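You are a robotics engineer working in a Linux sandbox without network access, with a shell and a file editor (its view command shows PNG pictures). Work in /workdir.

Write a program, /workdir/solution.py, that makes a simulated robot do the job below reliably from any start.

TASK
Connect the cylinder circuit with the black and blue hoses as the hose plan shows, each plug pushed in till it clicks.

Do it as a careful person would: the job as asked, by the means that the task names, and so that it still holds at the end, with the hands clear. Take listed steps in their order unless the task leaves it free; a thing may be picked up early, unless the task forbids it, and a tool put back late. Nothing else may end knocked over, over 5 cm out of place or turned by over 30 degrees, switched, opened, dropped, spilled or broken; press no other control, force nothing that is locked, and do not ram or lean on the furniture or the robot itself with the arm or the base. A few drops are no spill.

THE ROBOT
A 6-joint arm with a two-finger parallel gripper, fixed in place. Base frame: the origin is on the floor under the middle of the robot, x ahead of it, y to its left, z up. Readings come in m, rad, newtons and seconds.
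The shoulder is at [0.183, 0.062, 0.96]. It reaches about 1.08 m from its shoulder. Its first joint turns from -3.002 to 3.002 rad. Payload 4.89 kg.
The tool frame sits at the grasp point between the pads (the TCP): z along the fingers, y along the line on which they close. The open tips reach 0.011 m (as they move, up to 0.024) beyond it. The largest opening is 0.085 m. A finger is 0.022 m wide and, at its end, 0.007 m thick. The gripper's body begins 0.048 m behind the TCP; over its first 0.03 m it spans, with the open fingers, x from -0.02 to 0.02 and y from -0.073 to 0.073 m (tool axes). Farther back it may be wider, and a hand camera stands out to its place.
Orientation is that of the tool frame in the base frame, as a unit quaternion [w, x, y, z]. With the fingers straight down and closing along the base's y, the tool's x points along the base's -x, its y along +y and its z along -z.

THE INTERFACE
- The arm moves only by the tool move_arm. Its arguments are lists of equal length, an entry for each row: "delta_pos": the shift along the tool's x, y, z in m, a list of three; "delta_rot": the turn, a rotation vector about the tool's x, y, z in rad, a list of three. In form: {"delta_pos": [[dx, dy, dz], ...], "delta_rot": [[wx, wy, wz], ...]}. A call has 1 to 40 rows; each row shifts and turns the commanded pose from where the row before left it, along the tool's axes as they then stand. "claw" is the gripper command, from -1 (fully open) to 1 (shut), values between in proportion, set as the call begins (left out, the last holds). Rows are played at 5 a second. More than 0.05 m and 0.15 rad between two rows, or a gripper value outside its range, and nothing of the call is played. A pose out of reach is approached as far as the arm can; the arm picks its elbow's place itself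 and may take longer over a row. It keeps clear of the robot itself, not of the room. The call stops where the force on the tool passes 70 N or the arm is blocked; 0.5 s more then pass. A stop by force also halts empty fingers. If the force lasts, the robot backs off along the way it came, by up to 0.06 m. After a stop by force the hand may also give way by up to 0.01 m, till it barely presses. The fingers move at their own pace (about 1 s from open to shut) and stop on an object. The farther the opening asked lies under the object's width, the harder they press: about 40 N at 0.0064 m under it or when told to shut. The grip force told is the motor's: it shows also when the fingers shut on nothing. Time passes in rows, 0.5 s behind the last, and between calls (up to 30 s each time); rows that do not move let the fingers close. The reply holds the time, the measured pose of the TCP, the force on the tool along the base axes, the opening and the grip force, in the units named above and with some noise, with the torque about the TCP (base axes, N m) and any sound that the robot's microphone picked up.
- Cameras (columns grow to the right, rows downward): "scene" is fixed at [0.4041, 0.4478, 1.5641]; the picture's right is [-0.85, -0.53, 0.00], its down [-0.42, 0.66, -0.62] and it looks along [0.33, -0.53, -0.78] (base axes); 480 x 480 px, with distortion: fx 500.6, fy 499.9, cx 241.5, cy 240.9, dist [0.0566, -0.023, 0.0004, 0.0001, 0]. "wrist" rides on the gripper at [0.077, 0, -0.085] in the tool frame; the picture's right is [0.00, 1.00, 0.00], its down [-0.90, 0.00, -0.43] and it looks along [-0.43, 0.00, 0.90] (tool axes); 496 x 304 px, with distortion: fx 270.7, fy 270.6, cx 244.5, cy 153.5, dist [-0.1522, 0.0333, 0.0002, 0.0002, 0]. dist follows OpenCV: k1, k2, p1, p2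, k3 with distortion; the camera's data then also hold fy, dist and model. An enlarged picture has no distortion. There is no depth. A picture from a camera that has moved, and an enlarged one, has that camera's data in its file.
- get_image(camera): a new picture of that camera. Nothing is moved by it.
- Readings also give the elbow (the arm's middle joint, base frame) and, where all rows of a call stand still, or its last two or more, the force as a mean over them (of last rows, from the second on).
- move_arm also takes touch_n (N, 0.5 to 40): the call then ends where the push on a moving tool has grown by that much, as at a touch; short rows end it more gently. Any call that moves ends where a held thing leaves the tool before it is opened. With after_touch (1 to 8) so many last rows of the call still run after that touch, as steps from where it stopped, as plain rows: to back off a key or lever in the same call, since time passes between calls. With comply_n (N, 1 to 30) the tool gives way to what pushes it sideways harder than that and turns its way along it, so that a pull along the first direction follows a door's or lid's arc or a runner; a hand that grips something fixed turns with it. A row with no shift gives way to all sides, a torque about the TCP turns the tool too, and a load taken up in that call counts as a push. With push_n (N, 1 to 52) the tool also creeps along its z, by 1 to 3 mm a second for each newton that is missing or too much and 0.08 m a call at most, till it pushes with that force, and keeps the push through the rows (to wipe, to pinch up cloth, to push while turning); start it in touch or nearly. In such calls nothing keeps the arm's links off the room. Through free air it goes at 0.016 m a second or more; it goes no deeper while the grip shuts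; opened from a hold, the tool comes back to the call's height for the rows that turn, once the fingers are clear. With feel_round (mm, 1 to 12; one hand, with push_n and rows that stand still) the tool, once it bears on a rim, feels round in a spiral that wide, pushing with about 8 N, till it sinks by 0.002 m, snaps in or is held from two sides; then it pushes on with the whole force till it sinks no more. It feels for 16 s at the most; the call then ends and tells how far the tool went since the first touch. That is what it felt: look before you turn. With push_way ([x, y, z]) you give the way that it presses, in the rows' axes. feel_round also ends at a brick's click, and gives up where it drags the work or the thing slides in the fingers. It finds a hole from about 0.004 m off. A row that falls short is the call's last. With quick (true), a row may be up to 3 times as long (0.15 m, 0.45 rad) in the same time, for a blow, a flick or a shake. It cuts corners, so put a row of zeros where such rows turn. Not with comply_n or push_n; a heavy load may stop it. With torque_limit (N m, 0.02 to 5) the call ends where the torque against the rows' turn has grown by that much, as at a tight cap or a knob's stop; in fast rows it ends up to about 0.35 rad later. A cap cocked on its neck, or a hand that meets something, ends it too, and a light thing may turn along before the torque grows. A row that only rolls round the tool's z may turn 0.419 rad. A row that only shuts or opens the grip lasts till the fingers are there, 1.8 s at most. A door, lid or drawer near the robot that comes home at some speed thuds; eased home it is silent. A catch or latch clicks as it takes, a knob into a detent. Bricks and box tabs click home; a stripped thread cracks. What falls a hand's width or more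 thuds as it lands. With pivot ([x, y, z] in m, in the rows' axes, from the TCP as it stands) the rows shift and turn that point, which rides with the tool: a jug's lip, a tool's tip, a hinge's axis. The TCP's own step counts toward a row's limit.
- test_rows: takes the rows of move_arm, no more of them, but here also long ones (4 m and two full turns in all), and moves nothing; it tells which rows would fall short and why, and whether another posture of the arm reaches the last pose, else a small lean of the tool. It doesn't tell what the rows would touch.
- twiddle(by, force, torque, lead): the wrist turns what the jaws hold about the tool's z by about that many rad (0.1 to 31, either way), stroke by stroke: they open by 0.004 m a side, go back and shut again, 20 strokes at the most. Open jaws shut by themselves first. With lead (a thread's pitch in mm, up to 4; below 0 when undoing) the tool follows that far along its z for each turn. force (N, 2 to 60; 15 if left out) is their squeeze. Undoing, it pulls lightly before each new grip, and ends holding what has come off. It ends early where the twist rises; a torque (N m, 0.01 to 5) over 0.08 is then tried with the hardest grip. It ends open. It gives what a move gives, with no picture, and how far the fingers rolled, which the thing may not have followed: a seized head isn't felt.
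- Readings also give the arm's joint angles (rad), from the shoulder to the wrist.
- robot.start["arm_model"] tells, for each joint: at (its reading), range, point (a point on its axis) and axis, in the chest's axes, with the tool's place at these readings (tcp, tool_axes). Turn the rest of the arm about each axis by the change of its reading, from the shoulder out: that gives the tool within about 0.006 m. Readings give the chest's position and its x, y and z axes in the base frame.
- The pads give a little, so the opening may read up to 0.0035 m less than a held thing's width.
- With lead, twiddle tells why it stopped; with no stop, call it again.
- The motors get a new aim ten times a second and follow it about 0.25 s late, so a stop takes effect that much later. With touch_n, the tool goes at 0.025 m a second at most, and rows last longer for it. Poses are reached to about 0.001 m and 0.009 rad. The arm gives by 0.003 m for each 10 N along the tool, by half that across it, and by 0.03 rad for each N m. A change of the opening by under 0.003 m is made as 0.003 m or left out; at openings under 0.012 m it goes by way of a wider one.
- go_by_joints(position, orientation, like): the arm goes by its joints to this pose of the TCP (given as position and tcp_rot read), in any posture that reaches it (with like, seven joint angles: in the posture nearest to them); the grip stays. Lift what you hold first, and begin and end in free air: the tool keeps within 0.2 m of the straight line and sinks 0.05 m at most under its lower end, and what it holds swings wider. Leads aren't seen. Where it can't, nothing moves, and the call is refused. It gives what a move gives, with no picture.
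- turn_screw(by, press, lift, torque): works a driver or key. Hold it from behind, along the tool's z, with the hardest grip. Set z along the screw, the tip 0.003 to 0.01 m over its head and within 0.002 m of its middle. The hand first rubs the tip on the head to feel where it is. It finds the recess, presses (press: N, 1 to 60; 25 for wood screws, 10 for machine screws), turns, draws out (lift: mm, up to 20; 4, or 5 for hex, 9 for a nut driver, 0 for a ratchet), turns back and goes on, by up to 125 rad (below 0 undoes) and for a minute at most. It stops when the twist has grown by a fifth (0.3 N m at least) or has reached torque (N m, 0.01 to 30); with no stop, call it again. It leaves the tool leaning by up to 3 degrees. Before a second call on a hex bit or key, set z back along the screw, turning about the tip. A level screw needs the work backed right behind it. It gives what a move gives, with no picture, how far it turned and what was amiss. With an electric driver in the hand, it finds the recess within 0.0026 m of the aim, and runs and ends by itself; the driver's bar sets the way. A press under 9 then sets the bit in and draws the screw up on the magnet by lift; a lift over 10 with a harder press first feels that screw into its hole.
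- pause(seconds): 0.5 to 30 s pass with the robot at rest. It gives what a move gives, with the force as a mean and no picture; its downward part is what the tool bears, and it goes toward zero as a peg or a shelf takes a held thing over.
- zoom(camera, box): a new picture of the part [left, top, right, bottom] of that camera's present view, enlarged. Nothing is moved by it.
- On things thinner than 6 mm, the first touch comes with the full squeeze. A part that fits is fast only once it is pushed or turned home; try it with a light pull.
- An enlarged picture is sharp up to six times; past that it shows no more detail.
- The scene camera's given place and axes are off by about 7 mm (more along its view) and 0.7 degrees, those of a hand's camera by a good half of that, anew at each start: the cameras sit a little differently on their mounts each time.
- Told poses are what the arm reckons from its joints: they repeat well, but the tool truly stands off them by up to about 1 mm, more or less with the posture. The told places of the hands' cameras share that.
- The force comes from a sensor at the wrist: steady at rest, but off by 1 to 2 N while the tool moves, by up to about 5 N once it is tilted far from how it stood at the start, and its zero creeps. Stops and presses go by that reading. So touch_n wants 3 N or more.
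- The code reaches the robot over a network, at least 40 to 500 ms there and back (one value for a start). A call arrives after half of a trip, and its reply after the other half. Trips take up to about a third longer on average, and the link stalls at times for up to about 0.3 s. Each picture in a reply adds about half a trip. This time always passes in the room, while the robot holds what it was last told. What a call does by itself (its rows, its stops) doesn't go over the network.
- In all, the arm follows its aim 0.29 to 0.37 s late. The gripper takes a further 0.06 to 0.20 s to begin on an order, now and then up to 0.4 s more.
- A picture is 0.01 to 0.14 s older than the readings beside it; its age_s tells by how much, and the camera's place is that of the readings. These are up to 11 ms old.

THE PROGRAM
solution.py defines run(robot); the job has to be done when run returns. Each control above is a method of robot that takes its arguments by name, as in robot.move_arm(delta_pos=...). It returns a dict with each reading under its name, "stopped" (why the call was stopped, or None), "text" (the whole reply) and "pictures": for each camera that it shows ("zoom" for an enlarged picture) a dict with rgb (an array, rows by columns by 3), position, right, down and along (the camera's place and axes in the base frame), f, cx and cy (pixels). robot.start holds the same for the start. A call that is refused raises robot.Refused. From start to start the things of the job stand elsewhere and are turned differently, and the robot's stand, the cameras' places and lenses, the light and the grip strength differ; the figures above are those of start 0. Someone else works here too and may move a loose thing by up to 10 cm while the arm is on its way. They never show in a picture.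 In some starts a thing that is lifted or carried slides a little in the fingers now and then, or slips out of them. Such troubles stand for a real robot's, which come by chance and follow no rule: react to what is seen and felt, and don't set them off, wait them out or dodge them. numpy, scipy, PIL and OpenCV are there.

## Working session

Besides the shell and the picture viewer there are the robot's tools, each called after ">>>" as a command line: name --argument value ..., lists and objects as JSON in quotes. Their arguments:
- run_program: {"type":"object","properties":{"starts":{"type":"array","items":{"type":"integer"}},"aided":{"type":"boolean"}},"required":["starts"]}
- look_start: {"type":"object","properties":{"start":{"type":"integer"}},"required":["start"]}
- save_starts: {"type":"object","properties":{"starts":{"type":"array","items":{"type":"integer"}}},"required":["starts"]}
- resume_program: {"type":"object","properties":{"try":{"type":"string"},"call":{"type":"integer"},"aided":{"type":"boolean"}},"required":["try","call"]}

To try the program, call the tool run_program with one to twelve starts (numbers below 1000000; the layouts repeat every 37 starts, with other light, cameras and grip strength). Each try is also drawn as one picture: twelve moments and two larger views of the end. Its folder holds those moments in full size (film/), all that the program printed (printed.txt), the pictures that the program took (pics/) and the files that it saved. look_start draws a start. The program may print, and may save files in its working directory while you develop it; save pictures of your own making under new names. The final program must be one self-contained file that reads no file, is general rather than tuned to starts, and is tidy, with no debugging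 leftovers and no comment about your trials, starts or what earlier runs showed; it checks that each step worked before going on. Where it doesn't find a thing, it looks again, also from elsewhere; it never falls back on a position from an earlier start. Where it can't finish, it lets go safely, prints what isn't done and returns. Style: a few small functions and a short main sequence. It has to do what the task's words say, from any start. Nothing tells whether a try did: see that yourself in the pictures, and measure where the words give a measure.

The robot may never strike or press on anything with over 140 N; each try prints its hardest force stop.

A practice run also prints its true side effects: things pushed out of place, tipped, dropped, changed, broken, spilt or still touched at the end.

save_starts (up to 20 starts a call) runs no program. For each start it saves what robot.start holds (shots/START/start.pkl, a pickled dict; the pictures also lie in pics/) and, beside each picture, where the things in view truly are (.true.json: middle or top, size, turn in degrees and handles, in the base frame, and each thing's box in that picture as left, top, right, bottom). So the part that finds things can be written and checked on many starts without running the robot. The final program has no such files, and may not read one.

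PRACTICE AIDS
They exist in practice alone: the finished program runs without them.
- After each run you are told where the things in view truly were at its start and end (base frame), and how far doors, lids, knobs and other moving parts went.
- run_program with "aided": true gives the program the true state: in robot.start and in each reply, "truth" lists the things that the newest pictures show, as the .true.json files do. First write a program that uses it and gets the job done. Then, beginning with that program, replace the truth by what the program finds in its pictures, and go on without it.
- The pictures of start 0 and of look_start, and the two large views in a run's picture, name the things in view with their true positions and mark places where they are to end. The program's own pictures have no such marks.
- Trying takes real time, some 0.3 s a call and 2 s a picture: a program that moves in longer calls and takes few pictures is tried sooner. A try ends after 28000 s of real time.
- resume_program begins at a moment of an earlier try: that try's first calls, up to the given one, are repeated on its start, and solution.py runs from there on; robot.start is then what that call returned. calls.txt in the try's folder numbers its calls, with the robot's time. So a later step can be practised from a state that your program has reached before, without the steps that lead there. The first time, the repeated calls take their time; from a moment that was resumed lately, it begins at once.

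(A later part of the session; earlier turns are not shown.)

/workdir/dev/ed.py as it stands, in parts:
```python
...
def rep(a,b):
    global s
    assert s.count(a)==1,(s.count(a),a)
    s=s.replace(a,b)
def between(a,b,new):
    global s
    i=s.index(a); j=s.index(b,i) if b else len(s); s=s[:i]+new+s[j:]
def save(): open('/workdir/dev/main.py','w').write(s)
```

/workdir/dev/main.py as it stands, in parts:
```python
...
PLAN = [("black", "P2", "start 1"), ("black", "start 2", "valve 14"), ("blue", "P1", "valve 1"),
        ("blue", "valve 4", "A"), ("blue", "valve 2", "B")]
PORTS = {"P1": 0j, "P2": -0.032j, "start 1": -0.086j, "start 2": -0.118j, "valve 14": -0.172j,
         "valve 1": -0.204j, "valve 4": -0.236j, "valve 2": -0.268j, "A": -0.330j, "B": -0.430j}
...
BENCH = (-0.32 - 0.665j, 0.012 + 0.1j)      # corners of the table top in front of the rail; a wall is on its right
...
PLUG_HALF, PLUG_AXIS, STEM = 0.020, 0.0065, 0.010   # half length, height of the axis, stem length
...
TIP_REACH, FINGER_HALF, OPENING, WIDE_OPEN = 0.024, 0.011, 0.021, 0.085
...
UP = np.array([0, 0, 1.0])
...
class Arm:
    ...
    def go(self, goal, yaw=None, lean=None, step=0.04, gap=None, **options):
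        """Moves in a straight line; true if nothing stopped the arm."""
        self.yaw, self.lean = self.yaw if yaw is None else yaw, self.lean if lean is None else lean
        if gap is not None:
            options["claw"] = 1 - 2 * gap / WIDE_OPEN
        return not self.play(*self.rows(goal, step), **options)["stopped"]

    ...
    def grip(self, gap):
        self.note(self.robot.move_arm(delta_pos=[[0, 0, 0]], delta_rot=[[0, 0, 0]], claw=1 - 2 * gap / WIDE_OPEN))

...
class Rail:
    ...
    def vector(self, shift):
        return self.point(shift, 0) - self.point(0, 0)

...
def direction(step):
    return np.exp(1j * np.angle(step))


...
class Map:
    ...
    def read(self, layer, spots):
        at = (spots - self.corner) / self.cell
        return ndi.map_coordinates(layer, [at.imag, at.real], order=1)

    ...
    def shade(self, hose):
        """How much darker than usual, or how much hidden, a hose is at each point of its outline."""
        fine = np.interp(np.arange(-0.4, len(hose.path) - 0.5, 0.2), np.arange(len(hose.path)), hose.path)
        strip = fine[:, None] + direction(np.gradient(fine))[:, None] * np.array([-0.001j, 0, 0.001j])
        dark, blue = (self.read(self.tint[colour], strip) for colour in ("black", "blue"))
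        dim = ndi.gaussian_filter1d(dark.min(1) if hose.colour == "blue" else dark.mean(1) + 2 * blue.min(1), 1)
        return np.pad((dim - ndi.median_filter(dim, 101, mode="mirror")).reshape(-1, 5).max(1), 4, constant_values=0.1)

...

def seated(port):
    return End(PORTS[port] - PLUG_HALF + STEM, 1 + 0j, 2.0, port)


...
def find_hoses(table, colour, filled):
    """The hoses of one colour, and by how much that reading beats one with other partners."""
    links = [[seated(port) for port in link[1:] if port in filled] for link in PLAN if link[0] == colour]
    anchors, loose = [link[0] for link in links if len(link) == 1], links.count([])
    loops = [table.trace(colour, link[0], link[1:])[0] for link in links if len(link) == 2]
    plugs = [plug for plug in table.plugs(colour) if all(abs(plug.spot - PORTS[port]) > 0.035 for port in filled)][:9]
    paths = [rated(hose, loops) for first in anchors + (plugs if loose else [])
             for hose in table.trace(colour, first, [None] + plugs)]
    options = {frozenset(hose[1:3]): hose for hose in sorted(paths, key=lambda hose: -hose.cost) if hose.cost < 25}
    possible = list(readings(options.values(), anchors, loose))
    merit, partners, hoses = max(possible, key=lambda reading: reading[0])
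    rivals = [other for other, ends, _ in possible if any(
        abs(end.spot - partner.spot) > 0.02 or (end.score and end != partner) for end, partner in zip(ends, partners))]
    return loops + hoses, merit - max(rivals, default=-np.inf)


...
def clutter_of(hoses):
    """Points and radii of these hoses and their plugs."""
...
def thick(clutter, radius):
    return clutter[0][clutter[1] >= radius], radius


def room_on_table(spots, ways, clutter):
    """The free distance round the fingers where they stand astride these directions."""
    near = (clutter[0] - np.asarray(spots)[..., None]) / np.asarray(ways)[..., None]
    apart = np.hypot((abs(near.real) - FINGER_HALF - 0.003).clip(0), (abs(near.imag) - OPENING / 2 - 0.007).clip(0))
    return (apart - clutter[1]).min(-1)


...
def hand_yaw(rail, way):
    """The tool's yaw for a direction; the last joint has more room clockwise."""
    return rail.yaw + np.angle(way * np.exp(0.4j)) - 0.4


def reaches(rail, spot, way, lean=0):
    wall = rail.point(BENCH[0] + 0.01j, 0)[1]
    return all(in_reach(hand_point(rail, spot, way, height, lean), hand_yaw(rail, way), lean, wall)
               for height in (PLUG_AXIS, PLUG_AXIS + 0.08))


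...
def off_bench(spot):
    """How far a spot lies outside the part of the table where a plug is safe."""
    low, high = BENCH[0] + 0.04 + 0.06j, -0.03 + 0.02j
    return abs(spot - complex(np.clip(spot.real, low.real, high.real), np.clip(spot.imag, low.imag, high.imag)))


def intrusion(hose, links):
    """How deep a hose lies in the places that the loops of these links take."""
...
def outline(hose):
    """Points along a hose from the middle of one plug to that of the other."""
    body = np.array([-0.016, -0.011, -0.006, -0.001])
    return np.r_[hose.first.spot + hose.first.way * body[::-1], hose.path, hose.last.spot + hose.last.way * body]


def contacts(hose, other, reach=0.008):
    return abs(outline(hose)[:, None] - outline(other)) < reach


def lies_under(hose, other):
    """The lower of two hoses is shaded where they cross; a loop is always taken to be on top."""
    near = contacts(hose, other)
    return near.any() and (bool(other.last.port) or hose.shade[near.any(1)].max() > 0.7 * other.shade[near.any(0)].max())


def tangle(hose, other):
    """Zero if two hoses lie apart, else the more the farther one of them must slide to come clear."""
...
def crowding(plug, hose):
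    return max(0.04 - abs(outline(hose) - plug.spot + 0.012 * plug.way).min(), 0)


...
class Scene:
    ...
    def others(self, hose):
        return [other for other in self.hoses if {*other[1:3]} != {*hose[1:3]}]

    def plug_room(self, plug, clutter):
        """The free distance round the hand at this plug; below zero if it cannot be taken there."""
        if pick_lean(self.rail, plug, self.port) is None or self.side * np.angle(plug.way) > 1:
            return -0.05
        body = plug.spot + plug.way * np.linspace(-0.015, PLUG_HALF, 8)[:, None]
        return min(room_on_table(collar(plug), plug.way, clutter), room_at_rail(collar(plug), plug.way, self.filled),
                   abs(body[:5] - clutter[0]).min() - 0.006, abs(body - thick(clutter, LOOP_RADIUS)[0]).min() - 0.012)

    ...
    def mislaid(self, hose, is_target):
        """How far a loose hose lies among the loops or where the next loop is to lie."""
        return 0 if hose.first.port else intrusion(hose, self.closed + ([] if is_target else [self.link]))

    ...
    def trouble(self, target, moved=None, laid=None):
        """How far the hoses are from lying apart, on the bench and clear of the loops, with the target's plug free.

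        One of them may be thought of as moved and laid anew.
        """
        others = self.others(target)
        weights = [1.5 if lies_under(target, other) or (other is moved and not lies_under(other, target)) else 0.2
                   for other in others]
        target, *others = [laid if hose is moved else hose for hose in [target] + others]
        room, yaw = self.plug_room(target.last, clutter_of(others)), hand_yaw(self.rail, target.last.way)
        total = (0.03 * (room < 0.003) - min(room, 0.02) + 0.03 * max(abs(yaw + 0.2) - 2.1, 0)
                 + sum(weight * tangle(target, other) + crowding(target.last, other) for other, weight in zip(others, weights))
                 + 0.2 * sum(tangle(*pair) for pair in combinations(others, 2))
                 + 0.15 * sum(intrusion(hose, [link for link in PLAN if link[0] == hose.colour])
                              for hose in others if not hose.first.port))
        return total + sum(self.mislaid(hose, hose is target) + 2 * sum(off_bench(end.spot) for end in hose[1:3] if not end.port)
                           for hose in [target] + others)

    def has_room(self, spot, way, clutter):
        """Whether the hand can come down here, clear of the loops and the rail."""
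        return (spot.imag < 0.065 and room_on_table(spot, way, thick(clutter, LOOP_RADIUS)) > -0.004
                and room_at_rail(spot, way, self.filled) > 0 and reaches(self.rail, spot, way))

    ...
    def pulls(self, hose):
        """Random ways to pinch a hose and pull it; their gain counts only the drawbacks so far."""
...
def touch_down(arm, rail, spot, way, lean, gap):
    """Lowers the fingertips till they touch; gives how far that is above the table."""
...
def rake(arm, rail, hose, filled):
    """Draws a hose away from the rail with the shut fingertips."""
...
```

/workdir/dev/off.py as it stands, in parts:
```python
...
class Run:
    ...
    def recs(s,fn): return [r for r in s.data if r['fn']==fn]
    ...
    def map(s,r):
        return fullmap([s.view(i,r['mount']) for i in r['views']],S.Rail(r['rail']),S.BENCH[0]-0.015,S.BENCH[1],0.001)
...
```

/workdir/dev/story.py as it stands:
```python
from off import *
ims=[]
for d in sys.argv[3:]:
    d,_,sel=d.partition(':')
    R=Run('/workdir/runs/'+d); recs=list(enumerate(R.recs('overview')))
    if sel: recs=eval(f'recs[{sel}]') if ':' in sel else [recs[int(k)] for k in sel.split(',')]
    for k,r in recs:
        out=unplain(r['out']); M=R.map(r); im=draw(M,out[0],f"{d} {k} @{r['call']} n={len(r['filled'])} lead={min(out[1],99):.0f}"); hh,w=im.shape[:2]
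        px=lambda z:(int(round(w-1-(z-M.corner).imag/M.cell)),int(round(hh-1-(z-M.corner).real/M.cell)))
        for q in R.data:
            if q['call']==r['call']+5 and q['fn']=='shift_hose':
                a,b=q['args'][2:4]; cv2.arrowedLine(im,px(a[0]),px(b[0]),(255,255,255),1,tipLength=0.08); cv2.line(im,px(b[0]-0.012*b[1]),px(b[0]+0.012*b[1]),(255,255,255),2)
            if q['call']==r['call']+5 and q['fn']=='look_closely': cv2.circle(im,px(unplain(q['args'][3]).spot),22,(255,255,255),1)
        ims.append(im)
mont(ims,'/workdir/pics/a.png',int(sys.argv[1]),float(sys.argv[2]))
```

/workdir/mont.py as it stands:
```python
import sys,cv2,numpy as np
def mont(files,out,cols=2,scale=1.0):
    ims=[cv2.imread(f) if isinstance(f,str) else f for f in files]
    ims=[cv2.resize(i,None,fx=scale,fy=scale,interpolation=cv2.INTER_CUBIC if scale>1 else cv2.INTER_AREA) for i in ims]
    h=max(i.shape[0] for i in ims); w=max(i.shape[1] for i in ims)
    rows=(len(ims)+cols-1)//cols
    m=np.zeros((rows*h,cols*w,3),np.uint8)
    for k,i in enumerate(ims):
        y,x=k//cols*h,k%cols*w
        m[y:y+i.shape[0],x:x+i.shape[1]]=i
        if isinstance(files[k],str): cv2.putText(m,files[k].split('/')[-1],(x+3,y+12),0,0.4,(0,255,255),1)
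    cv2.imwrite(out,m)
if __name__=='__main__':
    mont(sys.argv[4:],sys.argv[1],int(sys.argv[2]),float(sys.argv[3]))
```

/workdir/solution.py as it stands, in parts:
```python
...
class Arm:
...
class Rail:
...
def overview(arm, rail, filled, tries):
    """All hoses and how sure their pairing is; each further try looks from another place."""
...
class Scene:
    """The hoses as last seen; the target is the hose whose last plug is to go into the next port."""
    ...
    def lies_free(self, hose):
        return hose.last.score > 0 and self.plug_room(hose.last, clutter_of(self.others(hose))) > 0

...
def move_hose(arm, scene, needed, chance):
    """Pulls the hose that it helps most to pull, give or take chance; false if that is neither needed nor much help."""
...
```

View /workdir/pics/a.png

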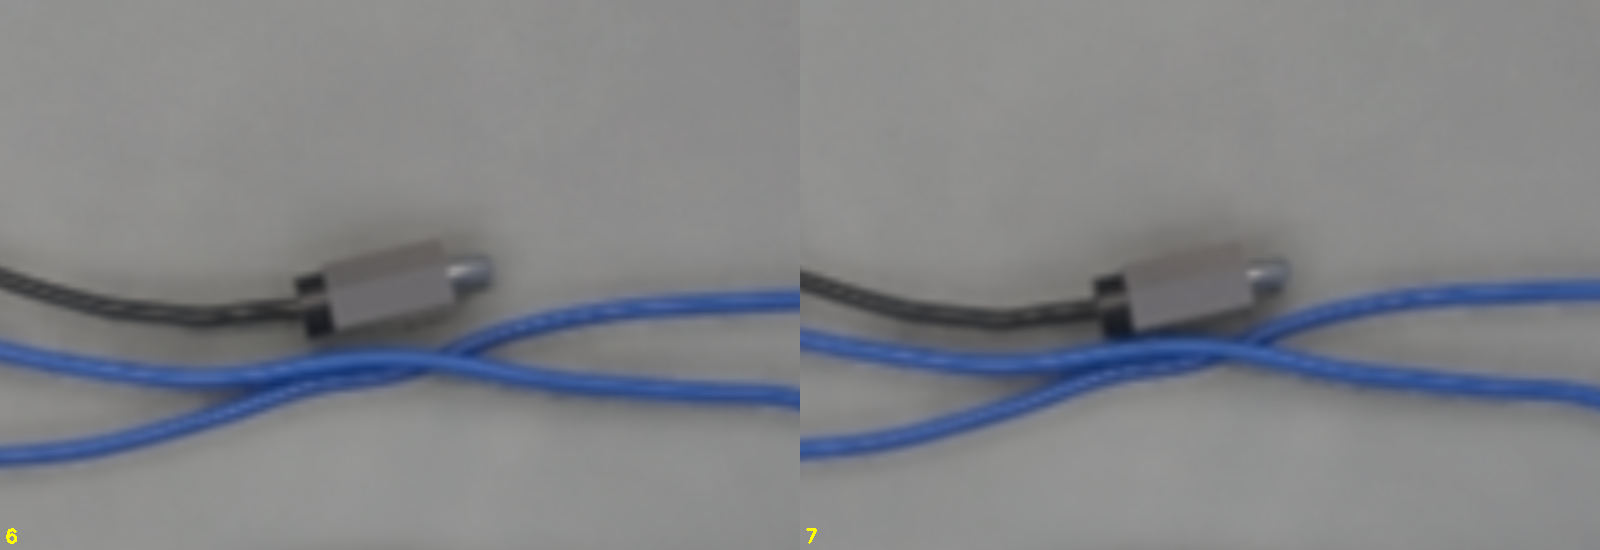

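```bash
cd /workdir/runs; python3 - <<'E'
import glob,re,numpy as np
for f in sorted(glob.glob('01[5-9]*/log.txt')+glob.glob('02*/log.txt')):
    L=open(f).read().split('\n'); r=[]; inp=False
    for l in L:
        if l.startswith('> pick'): inp=True
        if l.startswith('< pick'): inp=False
        if inp and l.startswith('< touch_down'): r.append(float(l.split()[2])*1000)
    rail=next((l for l in L if l.startswith('< find_rail')),'')
    if r: print(f[:-8], rail[11:], 'min %.1f med %.1f max %.1f'%(min(r),np.median(r),max(r)), len(r))
E
```

```text
015_start0  Rail(0.8690+0.2087j,0.7384,-0.0015) min 1.5 med 1.6 max 1.8 2
015_start28  Rail(0.9182+0.0610j,0.7391,0.0030) min 1.1 med 1.3 max 1.5 11
015_start32  Rail(0.9189+0.0601j,0.7397,-0.0000) min 0.4 med 0.5 max 0.6 4
015_start5  Rail(0.9178+0.0605j,0.7377,0.0013) min 0.8 med 1.1 max 1.5 10
016_start17  Rail(0.9184+0.1606j,0.7385,0.0024) min 1.3 med 1.4 max 1.6 11
016_start25  Rail(0.9197+0.0087j,0.7393,-0.0040) min 0.6 med 1.0 max 1.2 10
016_start26  Rail(0.7686+0.1613j,0.7388,0.0039) min 1.0 med 1.2 max 1.4 10
016_start31  Rail(0.9189+0.1598j,0.7391,-0.0004) min 0.6 med 0.8 max 1.2 10
016_start37  Rail(0.8684+0.2102j,0.7402,-0.0002) min -0.1 med -0.1 max 0.1 10
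016_start69  Rail(0.9196+0.0593j,0.7399,-0.0011) min 0.8 med 0.9 max 1.1 10
018_start1  Rail(0.8191+0.0603j,0.7393,0.0000) min 0.7 med 0.8 max 0.9 10
018_start2  Rail(0.8688+0.1607j,0.7376,0.0003) min 1.5 med 1.8 max 2.0 11
018_start3  Rail(0.8201+0.1082j,0.7376,-0.0047) min 2.6 med 2.8 max 3.0 21
018_start4  Rail(0.7687+0.1102j,0.7393,0.0018) min 0.8 med 1.0 max 1.2 10
019_start3  Rail(0.8199+0.1087j,0.7376,-0.0037) min 2.6 med 2.8 max 2.9 7
019_start6  Rail(0.9189+0.1101j,0.7405,0.0009) min -0.1 med 0.1 max 0.1 10
019_start7  Rail(0.8692+0.0591j,0.7381,-0.0020) min 1.2 med 1.6 max 1.7 10
019_start8  Rail(0.9185+0.0600j,0.7390,-0.0005) min 0.7 med 1.0 max 1.1 10
020_start10  Rail(0.8179+0.0602j,0.7391,-0.0006) min 0.9 med 1.0 max 1.2 10
020_start11  Rail(0.7697+0.0595j,0.7397,-0.0027) min 0.3 med 0.4 max 0.6 10
020_start12  Rail(0.9185+0.1105j,0.7383,-0.0000) min 1.7 med 1.7 max 2.0 10
020_start13  Rail(0.8189+0.0590j,0.7393,-0.0011) min 1.1 med 1.4 max 1.6 10
020_start3  Rail(0.8200+0.1085j,0.7376,-0.0039) min 2.6 med 2.8 max 3.0 10
020_start8  Rail(0.9188+0.0597j,0.7388,-0.0016) min 0.9 med 1.2 max 1.4 10
021_start14  Rail(0.8689+0.1097j,0.7392,-0.0012) min 1.0 med 1.1 max 1.3 10
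021_start15  Rail(0.8678+0.1103j,0.7399,0.0022) min 0.6 med 0.8 max 1.1 15
021_start16  Rail(0.9175+0.1114j,0.7381,0.0029) min 0.9 med 1.1 max 1.4 10
021_start18  Rail(0.8683+0.1608j,0.7383,0.0015) min 0.7 med 0.9 max 1.2 10
021_start19  Rail(0.9184+0.1094j,0.7393,-0.0010) min 0.6 med 0.7 max 0.8 10
021_start20  Rail(0.7686+0.1092j,0.7400,-0.0017) min 0.3 med 0.6 max 0.7 10
021_start21  Rail(0.8182+0.1116j,0.7391,0.0029) min 0.6 med 0.8 max 0.8 10
021_start22  Rail(0.8185+0.0586j,0.7388,-0.0015) min 0.7 med 0.9 max 1.1 10
022_start23  Rail(0.8191+0.1096j,0.7387,-0.0001) min 1.4 med 1.5 max 1.7 10
022_start24  Rail(0.8189+0.1598j,0.7407,-0.0001) min -0.2 med 0.0 max 0.0 10
022_start27  Rail(0.9180+0.0084j,0.7395,-0.0008) min 0.6 med 0.9 max 1.1 10
022_start29  Rail(0.8189+0.0599j,0.7388,-0.0009) min 0.9 med 1.1 max 1.3 10
022_start30  Rail(0.8683+0.1609j,0.7391,0.0013) min 0.3 med 0.6 max 0.7 10
022_start33  Rail(0.9201+0.1093j,0.7394,-0.0018) min 0.6 med 0.8 max 1.0 10
022_start34  Rail(0.7691+0.1091j,0.7395,-0.0016) min 0.4 med 0.5 max 0.7 10
022_start35  Rail(0.8184+0.1602j,0.7396,0.0019) min 0.7 med 0.8 max 1.0 10
022_start36  Rail(0.8191+0.0599j,0.7395,-0.0016) min 0.6 med 0.7 max 1.0 10
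```

```bash
cd /workdir/dev; cat ../build.sh; cat ed.py; grep -l "def resume" *.py; cat x3.py; grep -h "^> touch_down" -B2 ../runs/0{18_start2,19_start7,21_start21,16_start69}/log.txt | grep -A2 "^> rake" | grep touch_down; sed -n 86,92p ../runs/022_start23/calls.txt | cut -c1-150
```

```text
cd /workdir; cat dev/main.py dev/debug.py $1 > solution.py; python3 -m py_compile solution.py
s=open('/workdir/dev/main.py').read()
def rep(a,b):
    global s
    assert s.count(a)==1,(s.count(a),a)
    s=s.replace(a,b)
def between(a,b,new):
    global s
    i=s.index(a); j=s.index(b,i) if b else len(s); s=s[:i]+new+s[j:]
def save(): open('/workdir/dev/main.py','w').write(s)
x1.py
x2.py

_fr=find_rail
def find_rail(arm):
    rail=_fr(arm); measure_plugs(arm,rail); return rail
> touch_down @23 . Rail(0.8688+0.1607j,0.7376,0.0003) -0.0226-0.1036j 1 0.5000 0
> touch_down @32 . Rail(0.8692+0.0591j,0.7381,-0.0020) -0.0362-0.1115j 1 0.5000 0
> touch_down @96 . Rail(0.8182+0.1116j,0.7391,0.0029) -0.0346-0.1521j 1 0.5000 0
> touch_down @145 . Rail(0.9196+0.0593j,0.7399,-0.0011) -0.0091-0.2265j 1 0.5000 0
> touch_down @156 . Rail(0.9196+0.0593j,0.7399,-0.0011) -0.0099-0.2227j 1 0.5000 0
86 172.2 s move_arm
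87 173.7 s move_arm
88 175.8 s move_arm
89 180.1 s move_arm
90 180.4 s zoom
91 180.8 s zoom
92 181.2 s zoom
```

```bash
cd /workdir/dev; cat x2.py; grep -A22 "^> rake" ../runs/016_start69/log.txt | grep -v Hose\( | cut -c1-170 | head -40
```

```text
def setup(robot, rail, mount, yaw, lean):
    robot.start=robot.move_arm(delta_pos=[[0,0,0]]*2,delta_rot=[[0,0,0]]*2)
    arm=Arm(robot); arm.mount=np.array(mount); arm.yaw,arm.lean=yaw,lean
    return arm,Rail(rail)

def resume(robot):
    arm,rail=setup(robot,[0.9184219151441779, 0.1605706810208043, 0.7773361233289215, 0.002359282604584936],[0.0010063463185579471, 0.00926085511051555, 0.008301898443850132, 0.00033314486306654944, 0.0007778604373294676, -0.0064338858677863535],0.002359282604584936,-0.05)
    for lean in (0,-0.2):
        for s in (-0.06j,-0.22j,-0.38j):
            arm.face(rail.point(s-0.025,PORT_HEIGHT),0.2,rail.yaw,lean)
            arm.look(124,100,372,205)
    #145 t=291.0 p=[0.849, -0.168, 0.8593] F=[0.48, 0.89, 0.52] gap=0.0 g=24.7 
> touch_down @145 . Rail(0.9196+0.0593j,0.7399,-0.0011) -0.0091-0.2265j 1 0.5000 0
    #146 t=292.7 p=[0.8994, -0.1679, 0.826] F=[0.43, 0.13, 0.59] gap=0.0 g=25.1 
    #147 t=295.2 p=[0.8987, -0.1673, 0.8009] F=[0.2, 0.2, 1.1] gap=0.0 g=24.9 stopped in row 5: the force on the tool changed by as much as was asked; the commanded pose 
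    #148 t=296.8 p=[0.8989, -0.1673, 0.8009] F=[-0.62, 0.79, 1.31] gap=0.0 g=25.0 
< touch_down 0.0347
    #149 t=301.8 p=[0.8089, -0.1676, 0.8014] F=[-0.29, 0.62, 0.43] gap=0.0 g=24.5 
    #150 t=304.1 p=[0.8084, -0.1673, 0.9012] F=[-0.72, -0.08, 0.39] gap=0.0 g=25.1 
< rake None
< free_plug None
> overview @150 . Rail(0.9196+0.0593j,0.7399,-0.0011) .
    #151 t=307.1 p=[0.7014, -0.2405, 1.1711] F=[-1.72, -0.47, 0.5] gap=0.0853 g=0.1 
< overview [inf] cpu 2.9
> choose @155 Rail(0.9196+0.0593j,0.7399,-0.0011) .
--
    #156 t=315.4 p=[0.8479, -0.163, 0.8597] F=[0.42, 0.22, 0.25] gap=0.0 g=24.5 
> touch_down @156 . Rail(0.9196+0.0593j,0.7399,-0.0011) -0.0099-0.2227j 1 0.5000 0
    #157 t=317.2 p=[0.8986, -0.1632, 0.8257] F=[0.24, 0.39, 0.17] gap=0.0 g=24.7 
    #158 t=320.8 p=[0.8988, -0.1629, 0.7723] F=[0.0, 0.03, 0.79] gap=0.0 g=25.5 
    #159 t=323.6 p=[0.8984, -0.163, 0.7669] F=[-0.4, 0.5, 1.7] gap=0.0 g=25.0 stopped in row 10: the force on the tool changed by as much as was asked; the commanded pose
    #160 t=325.2 p=[0.8985, -0.1629, 0.7669] F=[-0.23, 0.79, 1.38] gap=0.0 g=25.0 
< touch_down 0.0007
    #161 t=330.4 p=[0.8071, -0.1634, 0.7679] F=[-0.01, 0.99, -0.05] gap=0.0 g=25.7 
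    #162 t=332.8 p=[0.8071, -0.1622, 0.8671] F=[-0.06, 0.86, 0.23] gap=0.0 g=25.6 
< rake None
< free_plug None
> overview @162 . Rail(0.9196+0.0593j,0.7399,-0.0011) .
    #163 t=336.2 p=[0.7035, -0.2412, 1.1714] F=[-1.21, -0.11, 0.72] gap=0.0853 g=0.1 
< overview [inf] cpu 3.3
> choose @167 Rail(0.9196+0.0593j,0.7399,-0.0011) .
```

```bash
cd /workdir/dev; cp main.py main_v4.py; python3 - <<'E'
import ed
ed.between('def rake(','# ---------------------------------------------------------------- the job','''def rake(arm, scene, hose):
    """Draws a hose away from the rail with the shut fingertips, set down behind it where it stands out most."""
    rail = scene.rail
    spots = [spot for spot in hose.path[2:-2] if clear_of_ports(spot, scene.filled) and reaches(rail, spot, 1, 0.5)]
    if spots:
        spot = min(spots, key=lambda spot: spot.real + scene.dice.uniform(0, 0.006))
        spot = complex(min(spot.real + 0.016, 0.002), spot.imag)
        arm.go(hand_point(rail, spot - 0.05, 1, 0.1, 0.5), rail.yaw, 0.5, gap=0)
        if touch_down(arm, rail, spot, 1, 0.5, 0) < 0.015:
            arm.go(arm.at - rail.vector(min(0.09, spot.real - BENCH[0].real - 0.06)), step=0.005, touch_n=10)
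        arm.go(arm.at + 0.1 * UP, step=0.02)


''')
ed.rep('rake(arm, scene.rail, pull.laid, scene.filled)','rake(arm, scene, pull.laid)')
ed.rep('''def hand_point(''','''def clear_of_ports(spot, filled):
    """Whether the shut fingertips can come down behind this spot without meeting a port or a plug in one."""
    return spot.imag < 0.05 and all(abs(at.imag - spot.imag) > (0.05 if port in filled else 0.02 * (spot.real > -0.035))
                                    for port, at in PORTS.items())


def hand_point(''')
ed.rep('''    if touch_down(arm, rail, *start, 0, OPENING) < 0.015:
        arm.grip(0)''','''    if touch_down(arm, rail, *start, 0, OPENING) < PLUG_AXIS:       # any higher, they would ride up on a plug
        arm.grip(0)''')
ed.rep('if rise < 0.0032:','if rise < 0.0042:')
ed.rep('''                blocked = room_on_table(spot, way, thick(clutter, PLUG_AXIS) if on_plug else clutter) < 0.001
                drawback = 0.2 * blocked + 0.025 * (room_on_table(spot, way, clutter) < 0) + 0.01 * (not on_plug)
''','''                blocked = room_on_table(spot, way, thick(clutter, PLUG_AXIS) if on_plug else clutter) < 0.001
                trodden = sum(room_on_table(spot, way, neighbour) < 0 for neighbour in neighbours)
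                drawback = 0.2 * blocked + 0.025 * trodden ** 2 + 0.01 * (not on_plug)
''')
ed.rep('''        line = outline(hose)
        ways = direction(ndi''','''        line, neighbours = outline(hose), [clutter_of([other]) for other in self.others(hose)]
        ways = direction(ndi''')
ed.save()
E
cat plan_test.py; python3 plan_test.py 3 0.8 022_start36:6,7,8,10 021_start14:6 022_start23:3
```

```text
from off import *
import time
ims=[]
for d in sys.argv[3:]:
  d,_,sel=d.partition(':'); R=Run('/workdir/runs/'+d)
  for k in sel.split(','):
    rec=R.recs('overview')[int(k)]
    rail=S.Rail(rec['rail']); M=R.map(rec); t=time.time()
    F=[S.find_hoses(M,c,rec['filled']) for c in('black','blue')]; H=[h._replace(shade=M.shade(h)) for h in F[0][0]+F[1][0]]; t1=time.time()
    sc=S.Scene(rail,rec['filled'],H,np.random.default_rng(0)); clear=sc.target and not sc.culprits(); free=sc.target and sc.lies_free(sc.target)
    im=draw(M,H,f'{d[4:]} {k} {sc.port} free={bool(free)} clear={bool(clear)} lead={min(F[0][1],F[1][1],99):.0f}'); hh,ww=im.shape[:2]
    px=lambda z:(int(round(ww-1-(z-M.corner).imag/M.cell)),int(round(hh-1-(z-M.corner).real/M.cell)))
    if sc.target: cv2.circle(im,px(sc.target.last.spot),22,(255,255,255),1)
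    if sc.target and not (free and clear):
        p=max(map(sc.best_pull,sc.culprits()),key=lambda p:p.gain); h=p.laid; sh=p.start and p[1:]; print(round(p.gain,3),end=' '); c=(255,255,255)
        if sh:
            cv2.arrowedLine(im,px(sh[0][0]),px(sh[1][0]),c,2,tipLength=0.08)
            for z in S.outline(sh[2]): cv2.circle(im,px(z),1,c,-1)
        else: cv2.putText(im,'RAKE',px(h.path[10]),0,0.8,c,2)
    print(round(t1-t,1),round(time.time()-t1,1),end=' | ')
    ims.append(im)
mont(ims,'/workdir/pics/a.png',int(sys.argv[1]),float(sys.argv[2]))
0.056 3.2 6.1 | 0.123 3.1 6.2 | 0.08 3.1 3.8 | 0.075 2.3 1.8 | 0.01 2.6 3.7 | 0.02 2.6 0.0 | 
```

View /workdir/pics/a.png

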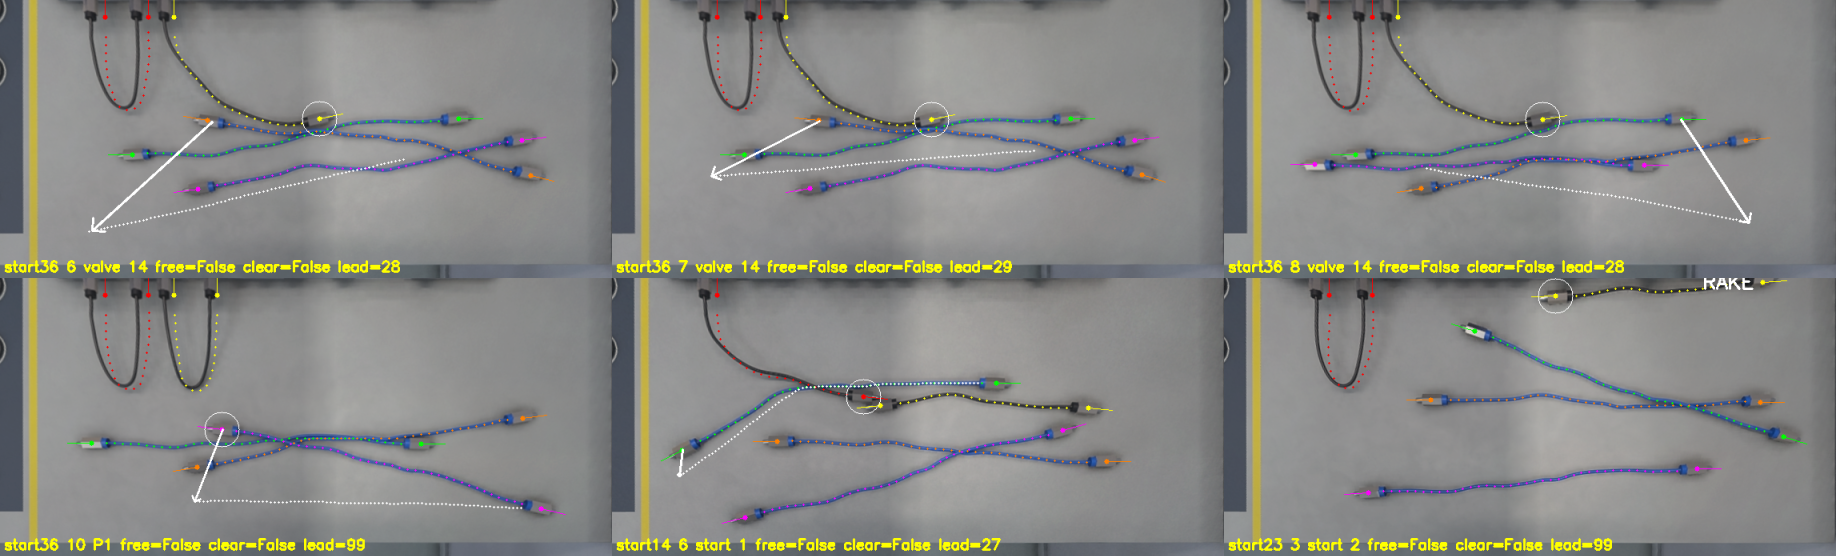

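```bash
cd /workdir/dev; python3 - <<'E'
from off import *
R=Run('/workdir/runs/022_start23'); r=R.recs('overview')[3]
open('x4.py','w').write(f'''
def resume(robot):
    robot.start=robot.move_arm(delta_pos=[[0,0,0]]*2,delta_rot=[[0,0,0]]*2)
    arm=Arm(robot); arm.mount=np.array({list(map(float,r['mount']))}); rail=Rail({list(map(float,r['rail']))})
    filled={r['filled']}; dice=np.random.default_rng(0)
    for tries in range(3):
        hoses,lead=overview(arm,rail,filled,tries)
        scene=Scene(rail,filled,hoses,dice)
        if scene.lies_free(scene.target): break
        move_hose(arm,scene,True,0.008)
    overview(arm,rail,filled,0)
''')
E
sh ../build.sh dev/x4.py; tail -14 ../solution.py
```

```text
    try: (globals().get('resume') or _run)(_Robot(robot))
    except Exception: _log(_tb.format_exc()); raise
    finally: _pk.dump(dict(data=_S['data'],views=_S['views']),open('data.pkl','wb'))

def resume(robot):
    robot.start=robot.move_arm(delta_pos=[[0,0,0]]*2,delta_rot=[[0,0,0]]*2)
    arm=Arm(robot); arm.mount=np.array([-0.0018544841128027296, -0.00037740075200931616, -0.0006494415905311947, -0.0008923225460648332, -0.0026318779751275307, 0.004118111355319705]); rail=Rail([0.8190573058023847, 0.10955239404701696, 0.7775355424817083, -6.26277988049785e-05])
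    filled={'start 1', 'P2'}; dice=np.random.default_rng(0)
    for tries in range(3):
        hoses,lead=overview(arm,rail,filled,tries)
        scene=Scene(rail,filled,hoses,dice)
        if scene.lies_free(scene.target): break
        move_hose(arm,scene,True,0.008)
    overview(arm,rail,filled,0)
```

>>> resume_program --try "022_start23" --call 88

```text
start 23: the program ran to its end; ended at 265 s after 38 calls; force stops 0; side effects: none; picture: runs/023_start23/film.png
truly, at the start (base frame, m): black hose middle [0.72, -0.013, 0.743]; black hose plug middle [0.697, 0.115, 0.746], turned -171.0 degrees; black hose plug middle [0.738, -0.141, 0.746], turned -176.0 degrees; black hose middle [0.817, -0.334, 0.743]; black hose plug middle [0.806, -0.205, 0.746], turned -177.0 degrees; black hose plug middle [0.828, -0.463, 0.746], turned -177.0 degrees; blue hose middle [0.739, -0.202, 0.743]; blue hose plug middle [0.793, -0.004, 0.746], turned 165.0 degrees; blue hose plug middle [0.685, -0.399, 0.746], turned 167.0 degrees; blue hose middle [0.676, -0.255, 0.743]; blue hose plug middle [0.677, -0.05, 0.746], turned 171.0 degrees; blue hose plug middle [0.675, -0.459, 0.746], turned 174.0 degrees; blue hose middle [0.577, -0.177, 0.743]; blue hose plug middle [0.562, 0.028, 0.746], turned 179.0 degrees; blue hose plug middle [0.592, -0.381, 0.746], turned 179.0 degrees; coil spring middle [0.583, 0.23, 0.748], turned 120.0 degrees
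truly, at the end (base frame, m): black hose middle [0.737, 0.054, 0.768]; black hose plug middle [0.809, 0.078, 0.778], turned -11.0 degrees; black hose plug middle [0.809, 0.024, 0.777], turned 166.0 degrees; black hose middle [0.668, -0.024, 0.745]; black hose plug middle [0.642, 0.102, 0.747], turned -88.0 degrees; black hose plug middle [0.711, -0.146, 0.748], turned -70.0 degrees; blue hose middle [0.671, -0.272, 0.744]; blue hose plug middle [0.742, -0.088, 0.746], turned 73.0 degrees; blue hose plug middle [0.636, -0.472, 0.747], turned -100.0 degrees; blue hose middle [0.665, -0.205, 0.743]; blue hose plug middle [0.649, -0.001, 0.746], turned 171.0 degrees; blue hose plug middle [0.675, -0.41, 0.746], turned 168.0 degrees; blue hose middle [0.577, -0.177, 0.743]; blue hose plug middle [0.562, 0.028, 0.746], turned 179.0 degrees; blue hose plug middle [0.592, -0.381, 0.746], turned 179.0 degrees
```

```bash
cd /workdir/dev; grep -E "^> (rake|touch_down|shift_hose)|^< touch" ../runs/023_start23/log.txt | cut -c1-160; python3 story.py 2 0.9 023_start23
```

```text
> rake @6 . Scene(start 2,partner=None,free=False,covers=0,culprits=1,target=Hose(black,End(6.5-573.8j,-88deg,1.85,None),End(-11.2-314.8j,93deg,1.93,None),1.8))
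> touch_down @7 . Rail(0.8191+0.1096j,0.7387,-0.0001) 0.0020-0.3547j 1 0.5000 0
< touch_down 0.0045
> shift_hose @18 . Rail(0.8191+0.1096j,0.7387,-0.0001) [-0.0913-0.3678j, -0.2149+0.9766j] [-0.1682-0.0628j, -0.3009+0.9537j]
> touch_down @18 . Rail(0.8191+0.1096j,0.7387,-0.0001) -0.0913-0.3678j -0.2149+0.9766j 0 0.0210
< touch_down 0.0016
```

View /workdir/pics/a.png

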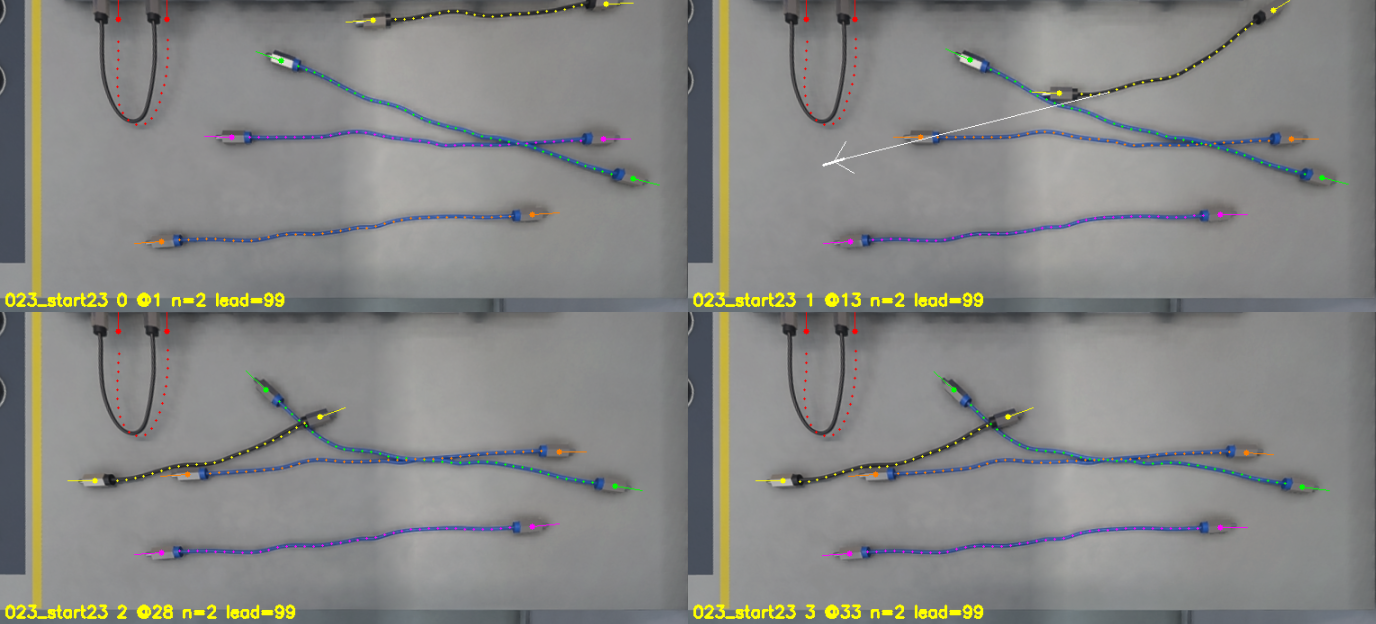

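```bash
cd /workdir/dev; awk 'length>120{print FILENAME":"NR": "length": "$0}' main.py; wc -l main.py; python3 -m pyflakes main.py 2>&1 | head; grep -n "#" main.py | grep -v "# -----" | cut -c1-170
```

```text
main.py:547: 121:     return near.any() and (bool(other.last.port) or hose.shade[near.any(1)].max() > 0.7 * other.shade[near.any(0)].max())
main.py:660: 127:                  + sum(weight * tangle(target, other) + crowding(target.last, other) for other, weight in zip(others, weights))
main.py:664: 129:         return total + sum(self.mislaid(hose, hose is target) + 2 * sum(off_bench(end.spot) for end in hose[1:3] if not end.port)
main.py:706: 127:         pulls = (pull._replace(gain=pull.gain + now - self.trouble(self.target, hose, pull.laid)) for pull in self.pulls(hose))
898 main.py
python3.13: No module named pyflakes
21:BENCH = (-0.32 - 0.665j, 0.012 + 0.1j)      # corners of the table top in front of the rail; a wall is on its right
23:LOOP_DEPTH = {"black": 0.140, "blue": 0.185}        # how far a connected hose reaches out from the rail
24:HOSE_RADIUS, LOOP_RADIUS = 0.0025, 0.007    # a loop counts as thick, as it stands up
25:PLUG_HALF, PLUG_AXIS, STEM = 0.020, 0.0065, 0.010   # half length, height of the axis, stem length
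26:COLLAR = 0.017                              # from a plug's middle back to its coloured collar
27:SHOULDER = -0.0118                          # where the collar is seen to end, from a plug's middle
28:GRIP_BACK = 0.025                           # from a plug's middle to the pads' middle, on its collar
29:SEATED_SPAN = 0.0270                        # from the collar of a seated plug to the port's ring
35:SHORT_STRETCH = 14                          # so many steps of hose stick out straight from the fingers
748:        if arm.gap > 0.0145:                # on the wider body, so the collar lies farther back
817:    if touch_down(arm, rail, *start, 0, OPENING) < PLUG_AXIS:       # any higher, they would ride up on a plug
```

```bash
cd /workdir/dev; python3 - <<'E'
import ed
ed.rep('''    near = contacts(hose, other)
    return near.any() and (bool(other.last.port) or hose.shade[near.any(1)].max() > 0.7 * other.shade[near.any(0)].max())
''','''    near = contacts(hose, other)
    return near.any() and (bool(other.last.port)
                           or hose.shade[near.any(1)].max() > 0.7 * other.shade[near.any(0)].max())
''')
ed.between('''        room, yaw = self.plug_room(target.last''','''    def has_room''','''        room, yaw = self.plug_room(target.last, clutter_of(others)), hand_yaw(self.rail, target.last.way)
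        return (0.03 * (room < 0.003) - min(room, 0.02) + 0.03 * max(abs(yaw + 0.2) - 2.1, 0)
                + sum(weight * tangle(target, other) for other, weight in zip(others, weights))
                + sum(crowding(target.last, other) for other in others)
                + 0.2 * sum(tangle(*pair) for pair in combinations(others, 2))
                + 0.15 * sum(intrusion(hose, links_of(hose.colour)) for hose in others if not hose.first.port)
                + sum(self.mislaid(hose, hose is target) for hose in [target] + others)
                + 2 * sum(off_bench(end.spot) for hose in [target] + others for end in hose[1:3] if not end.port))

''')
ed.rep('''def seated(port):''','''def links_of(colour):
    return [link for link in PLAN if link[0] == colour]


def seated(port):''')
ed.rep('''for port in link[1:] if port in filled] for link in PLAN if link[0] == colour]''','''for port in link[1:] if port in filled] for link in links_of(colour)]''')
ed.rep('''        pulls = (pull._replace(gain=pull.gain + now - self.trouble(self.target, hose, pull.laid)) for pull in self.pulls(hose))
''','''        pulls = (pull._replace(gain=pull.gain + now - self.trouble(self.target, hose, pull.laid))
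                 for pull in self.pulls(hose))
''')
ed.rep('''    if touch_down(arm, rail, *start, 0, OPENING) < PLUG_AXIS:       # any higher, they would ride up on a plug
''','''    if touch_down(arm, rail, *start, 0, OPENING) < PLUG_AXIS:   # any higher, the fingers would ride up on a plug
''')
ed.save()
E
awk 'length>120' main.py; python3 plan_test.py 3 0.8 022_start36:6,7,8,10 021_start14:6 022_start23:3; sh ../build.sh
```

```text
0.056 3.2 5.7 | 0.123 3.1 6.1 | 0.08 3.2 3.9 | 0.075 3.4 2.2 | 0.01 3.5 4.5 | 0.02 3.0 0.0 | 
```

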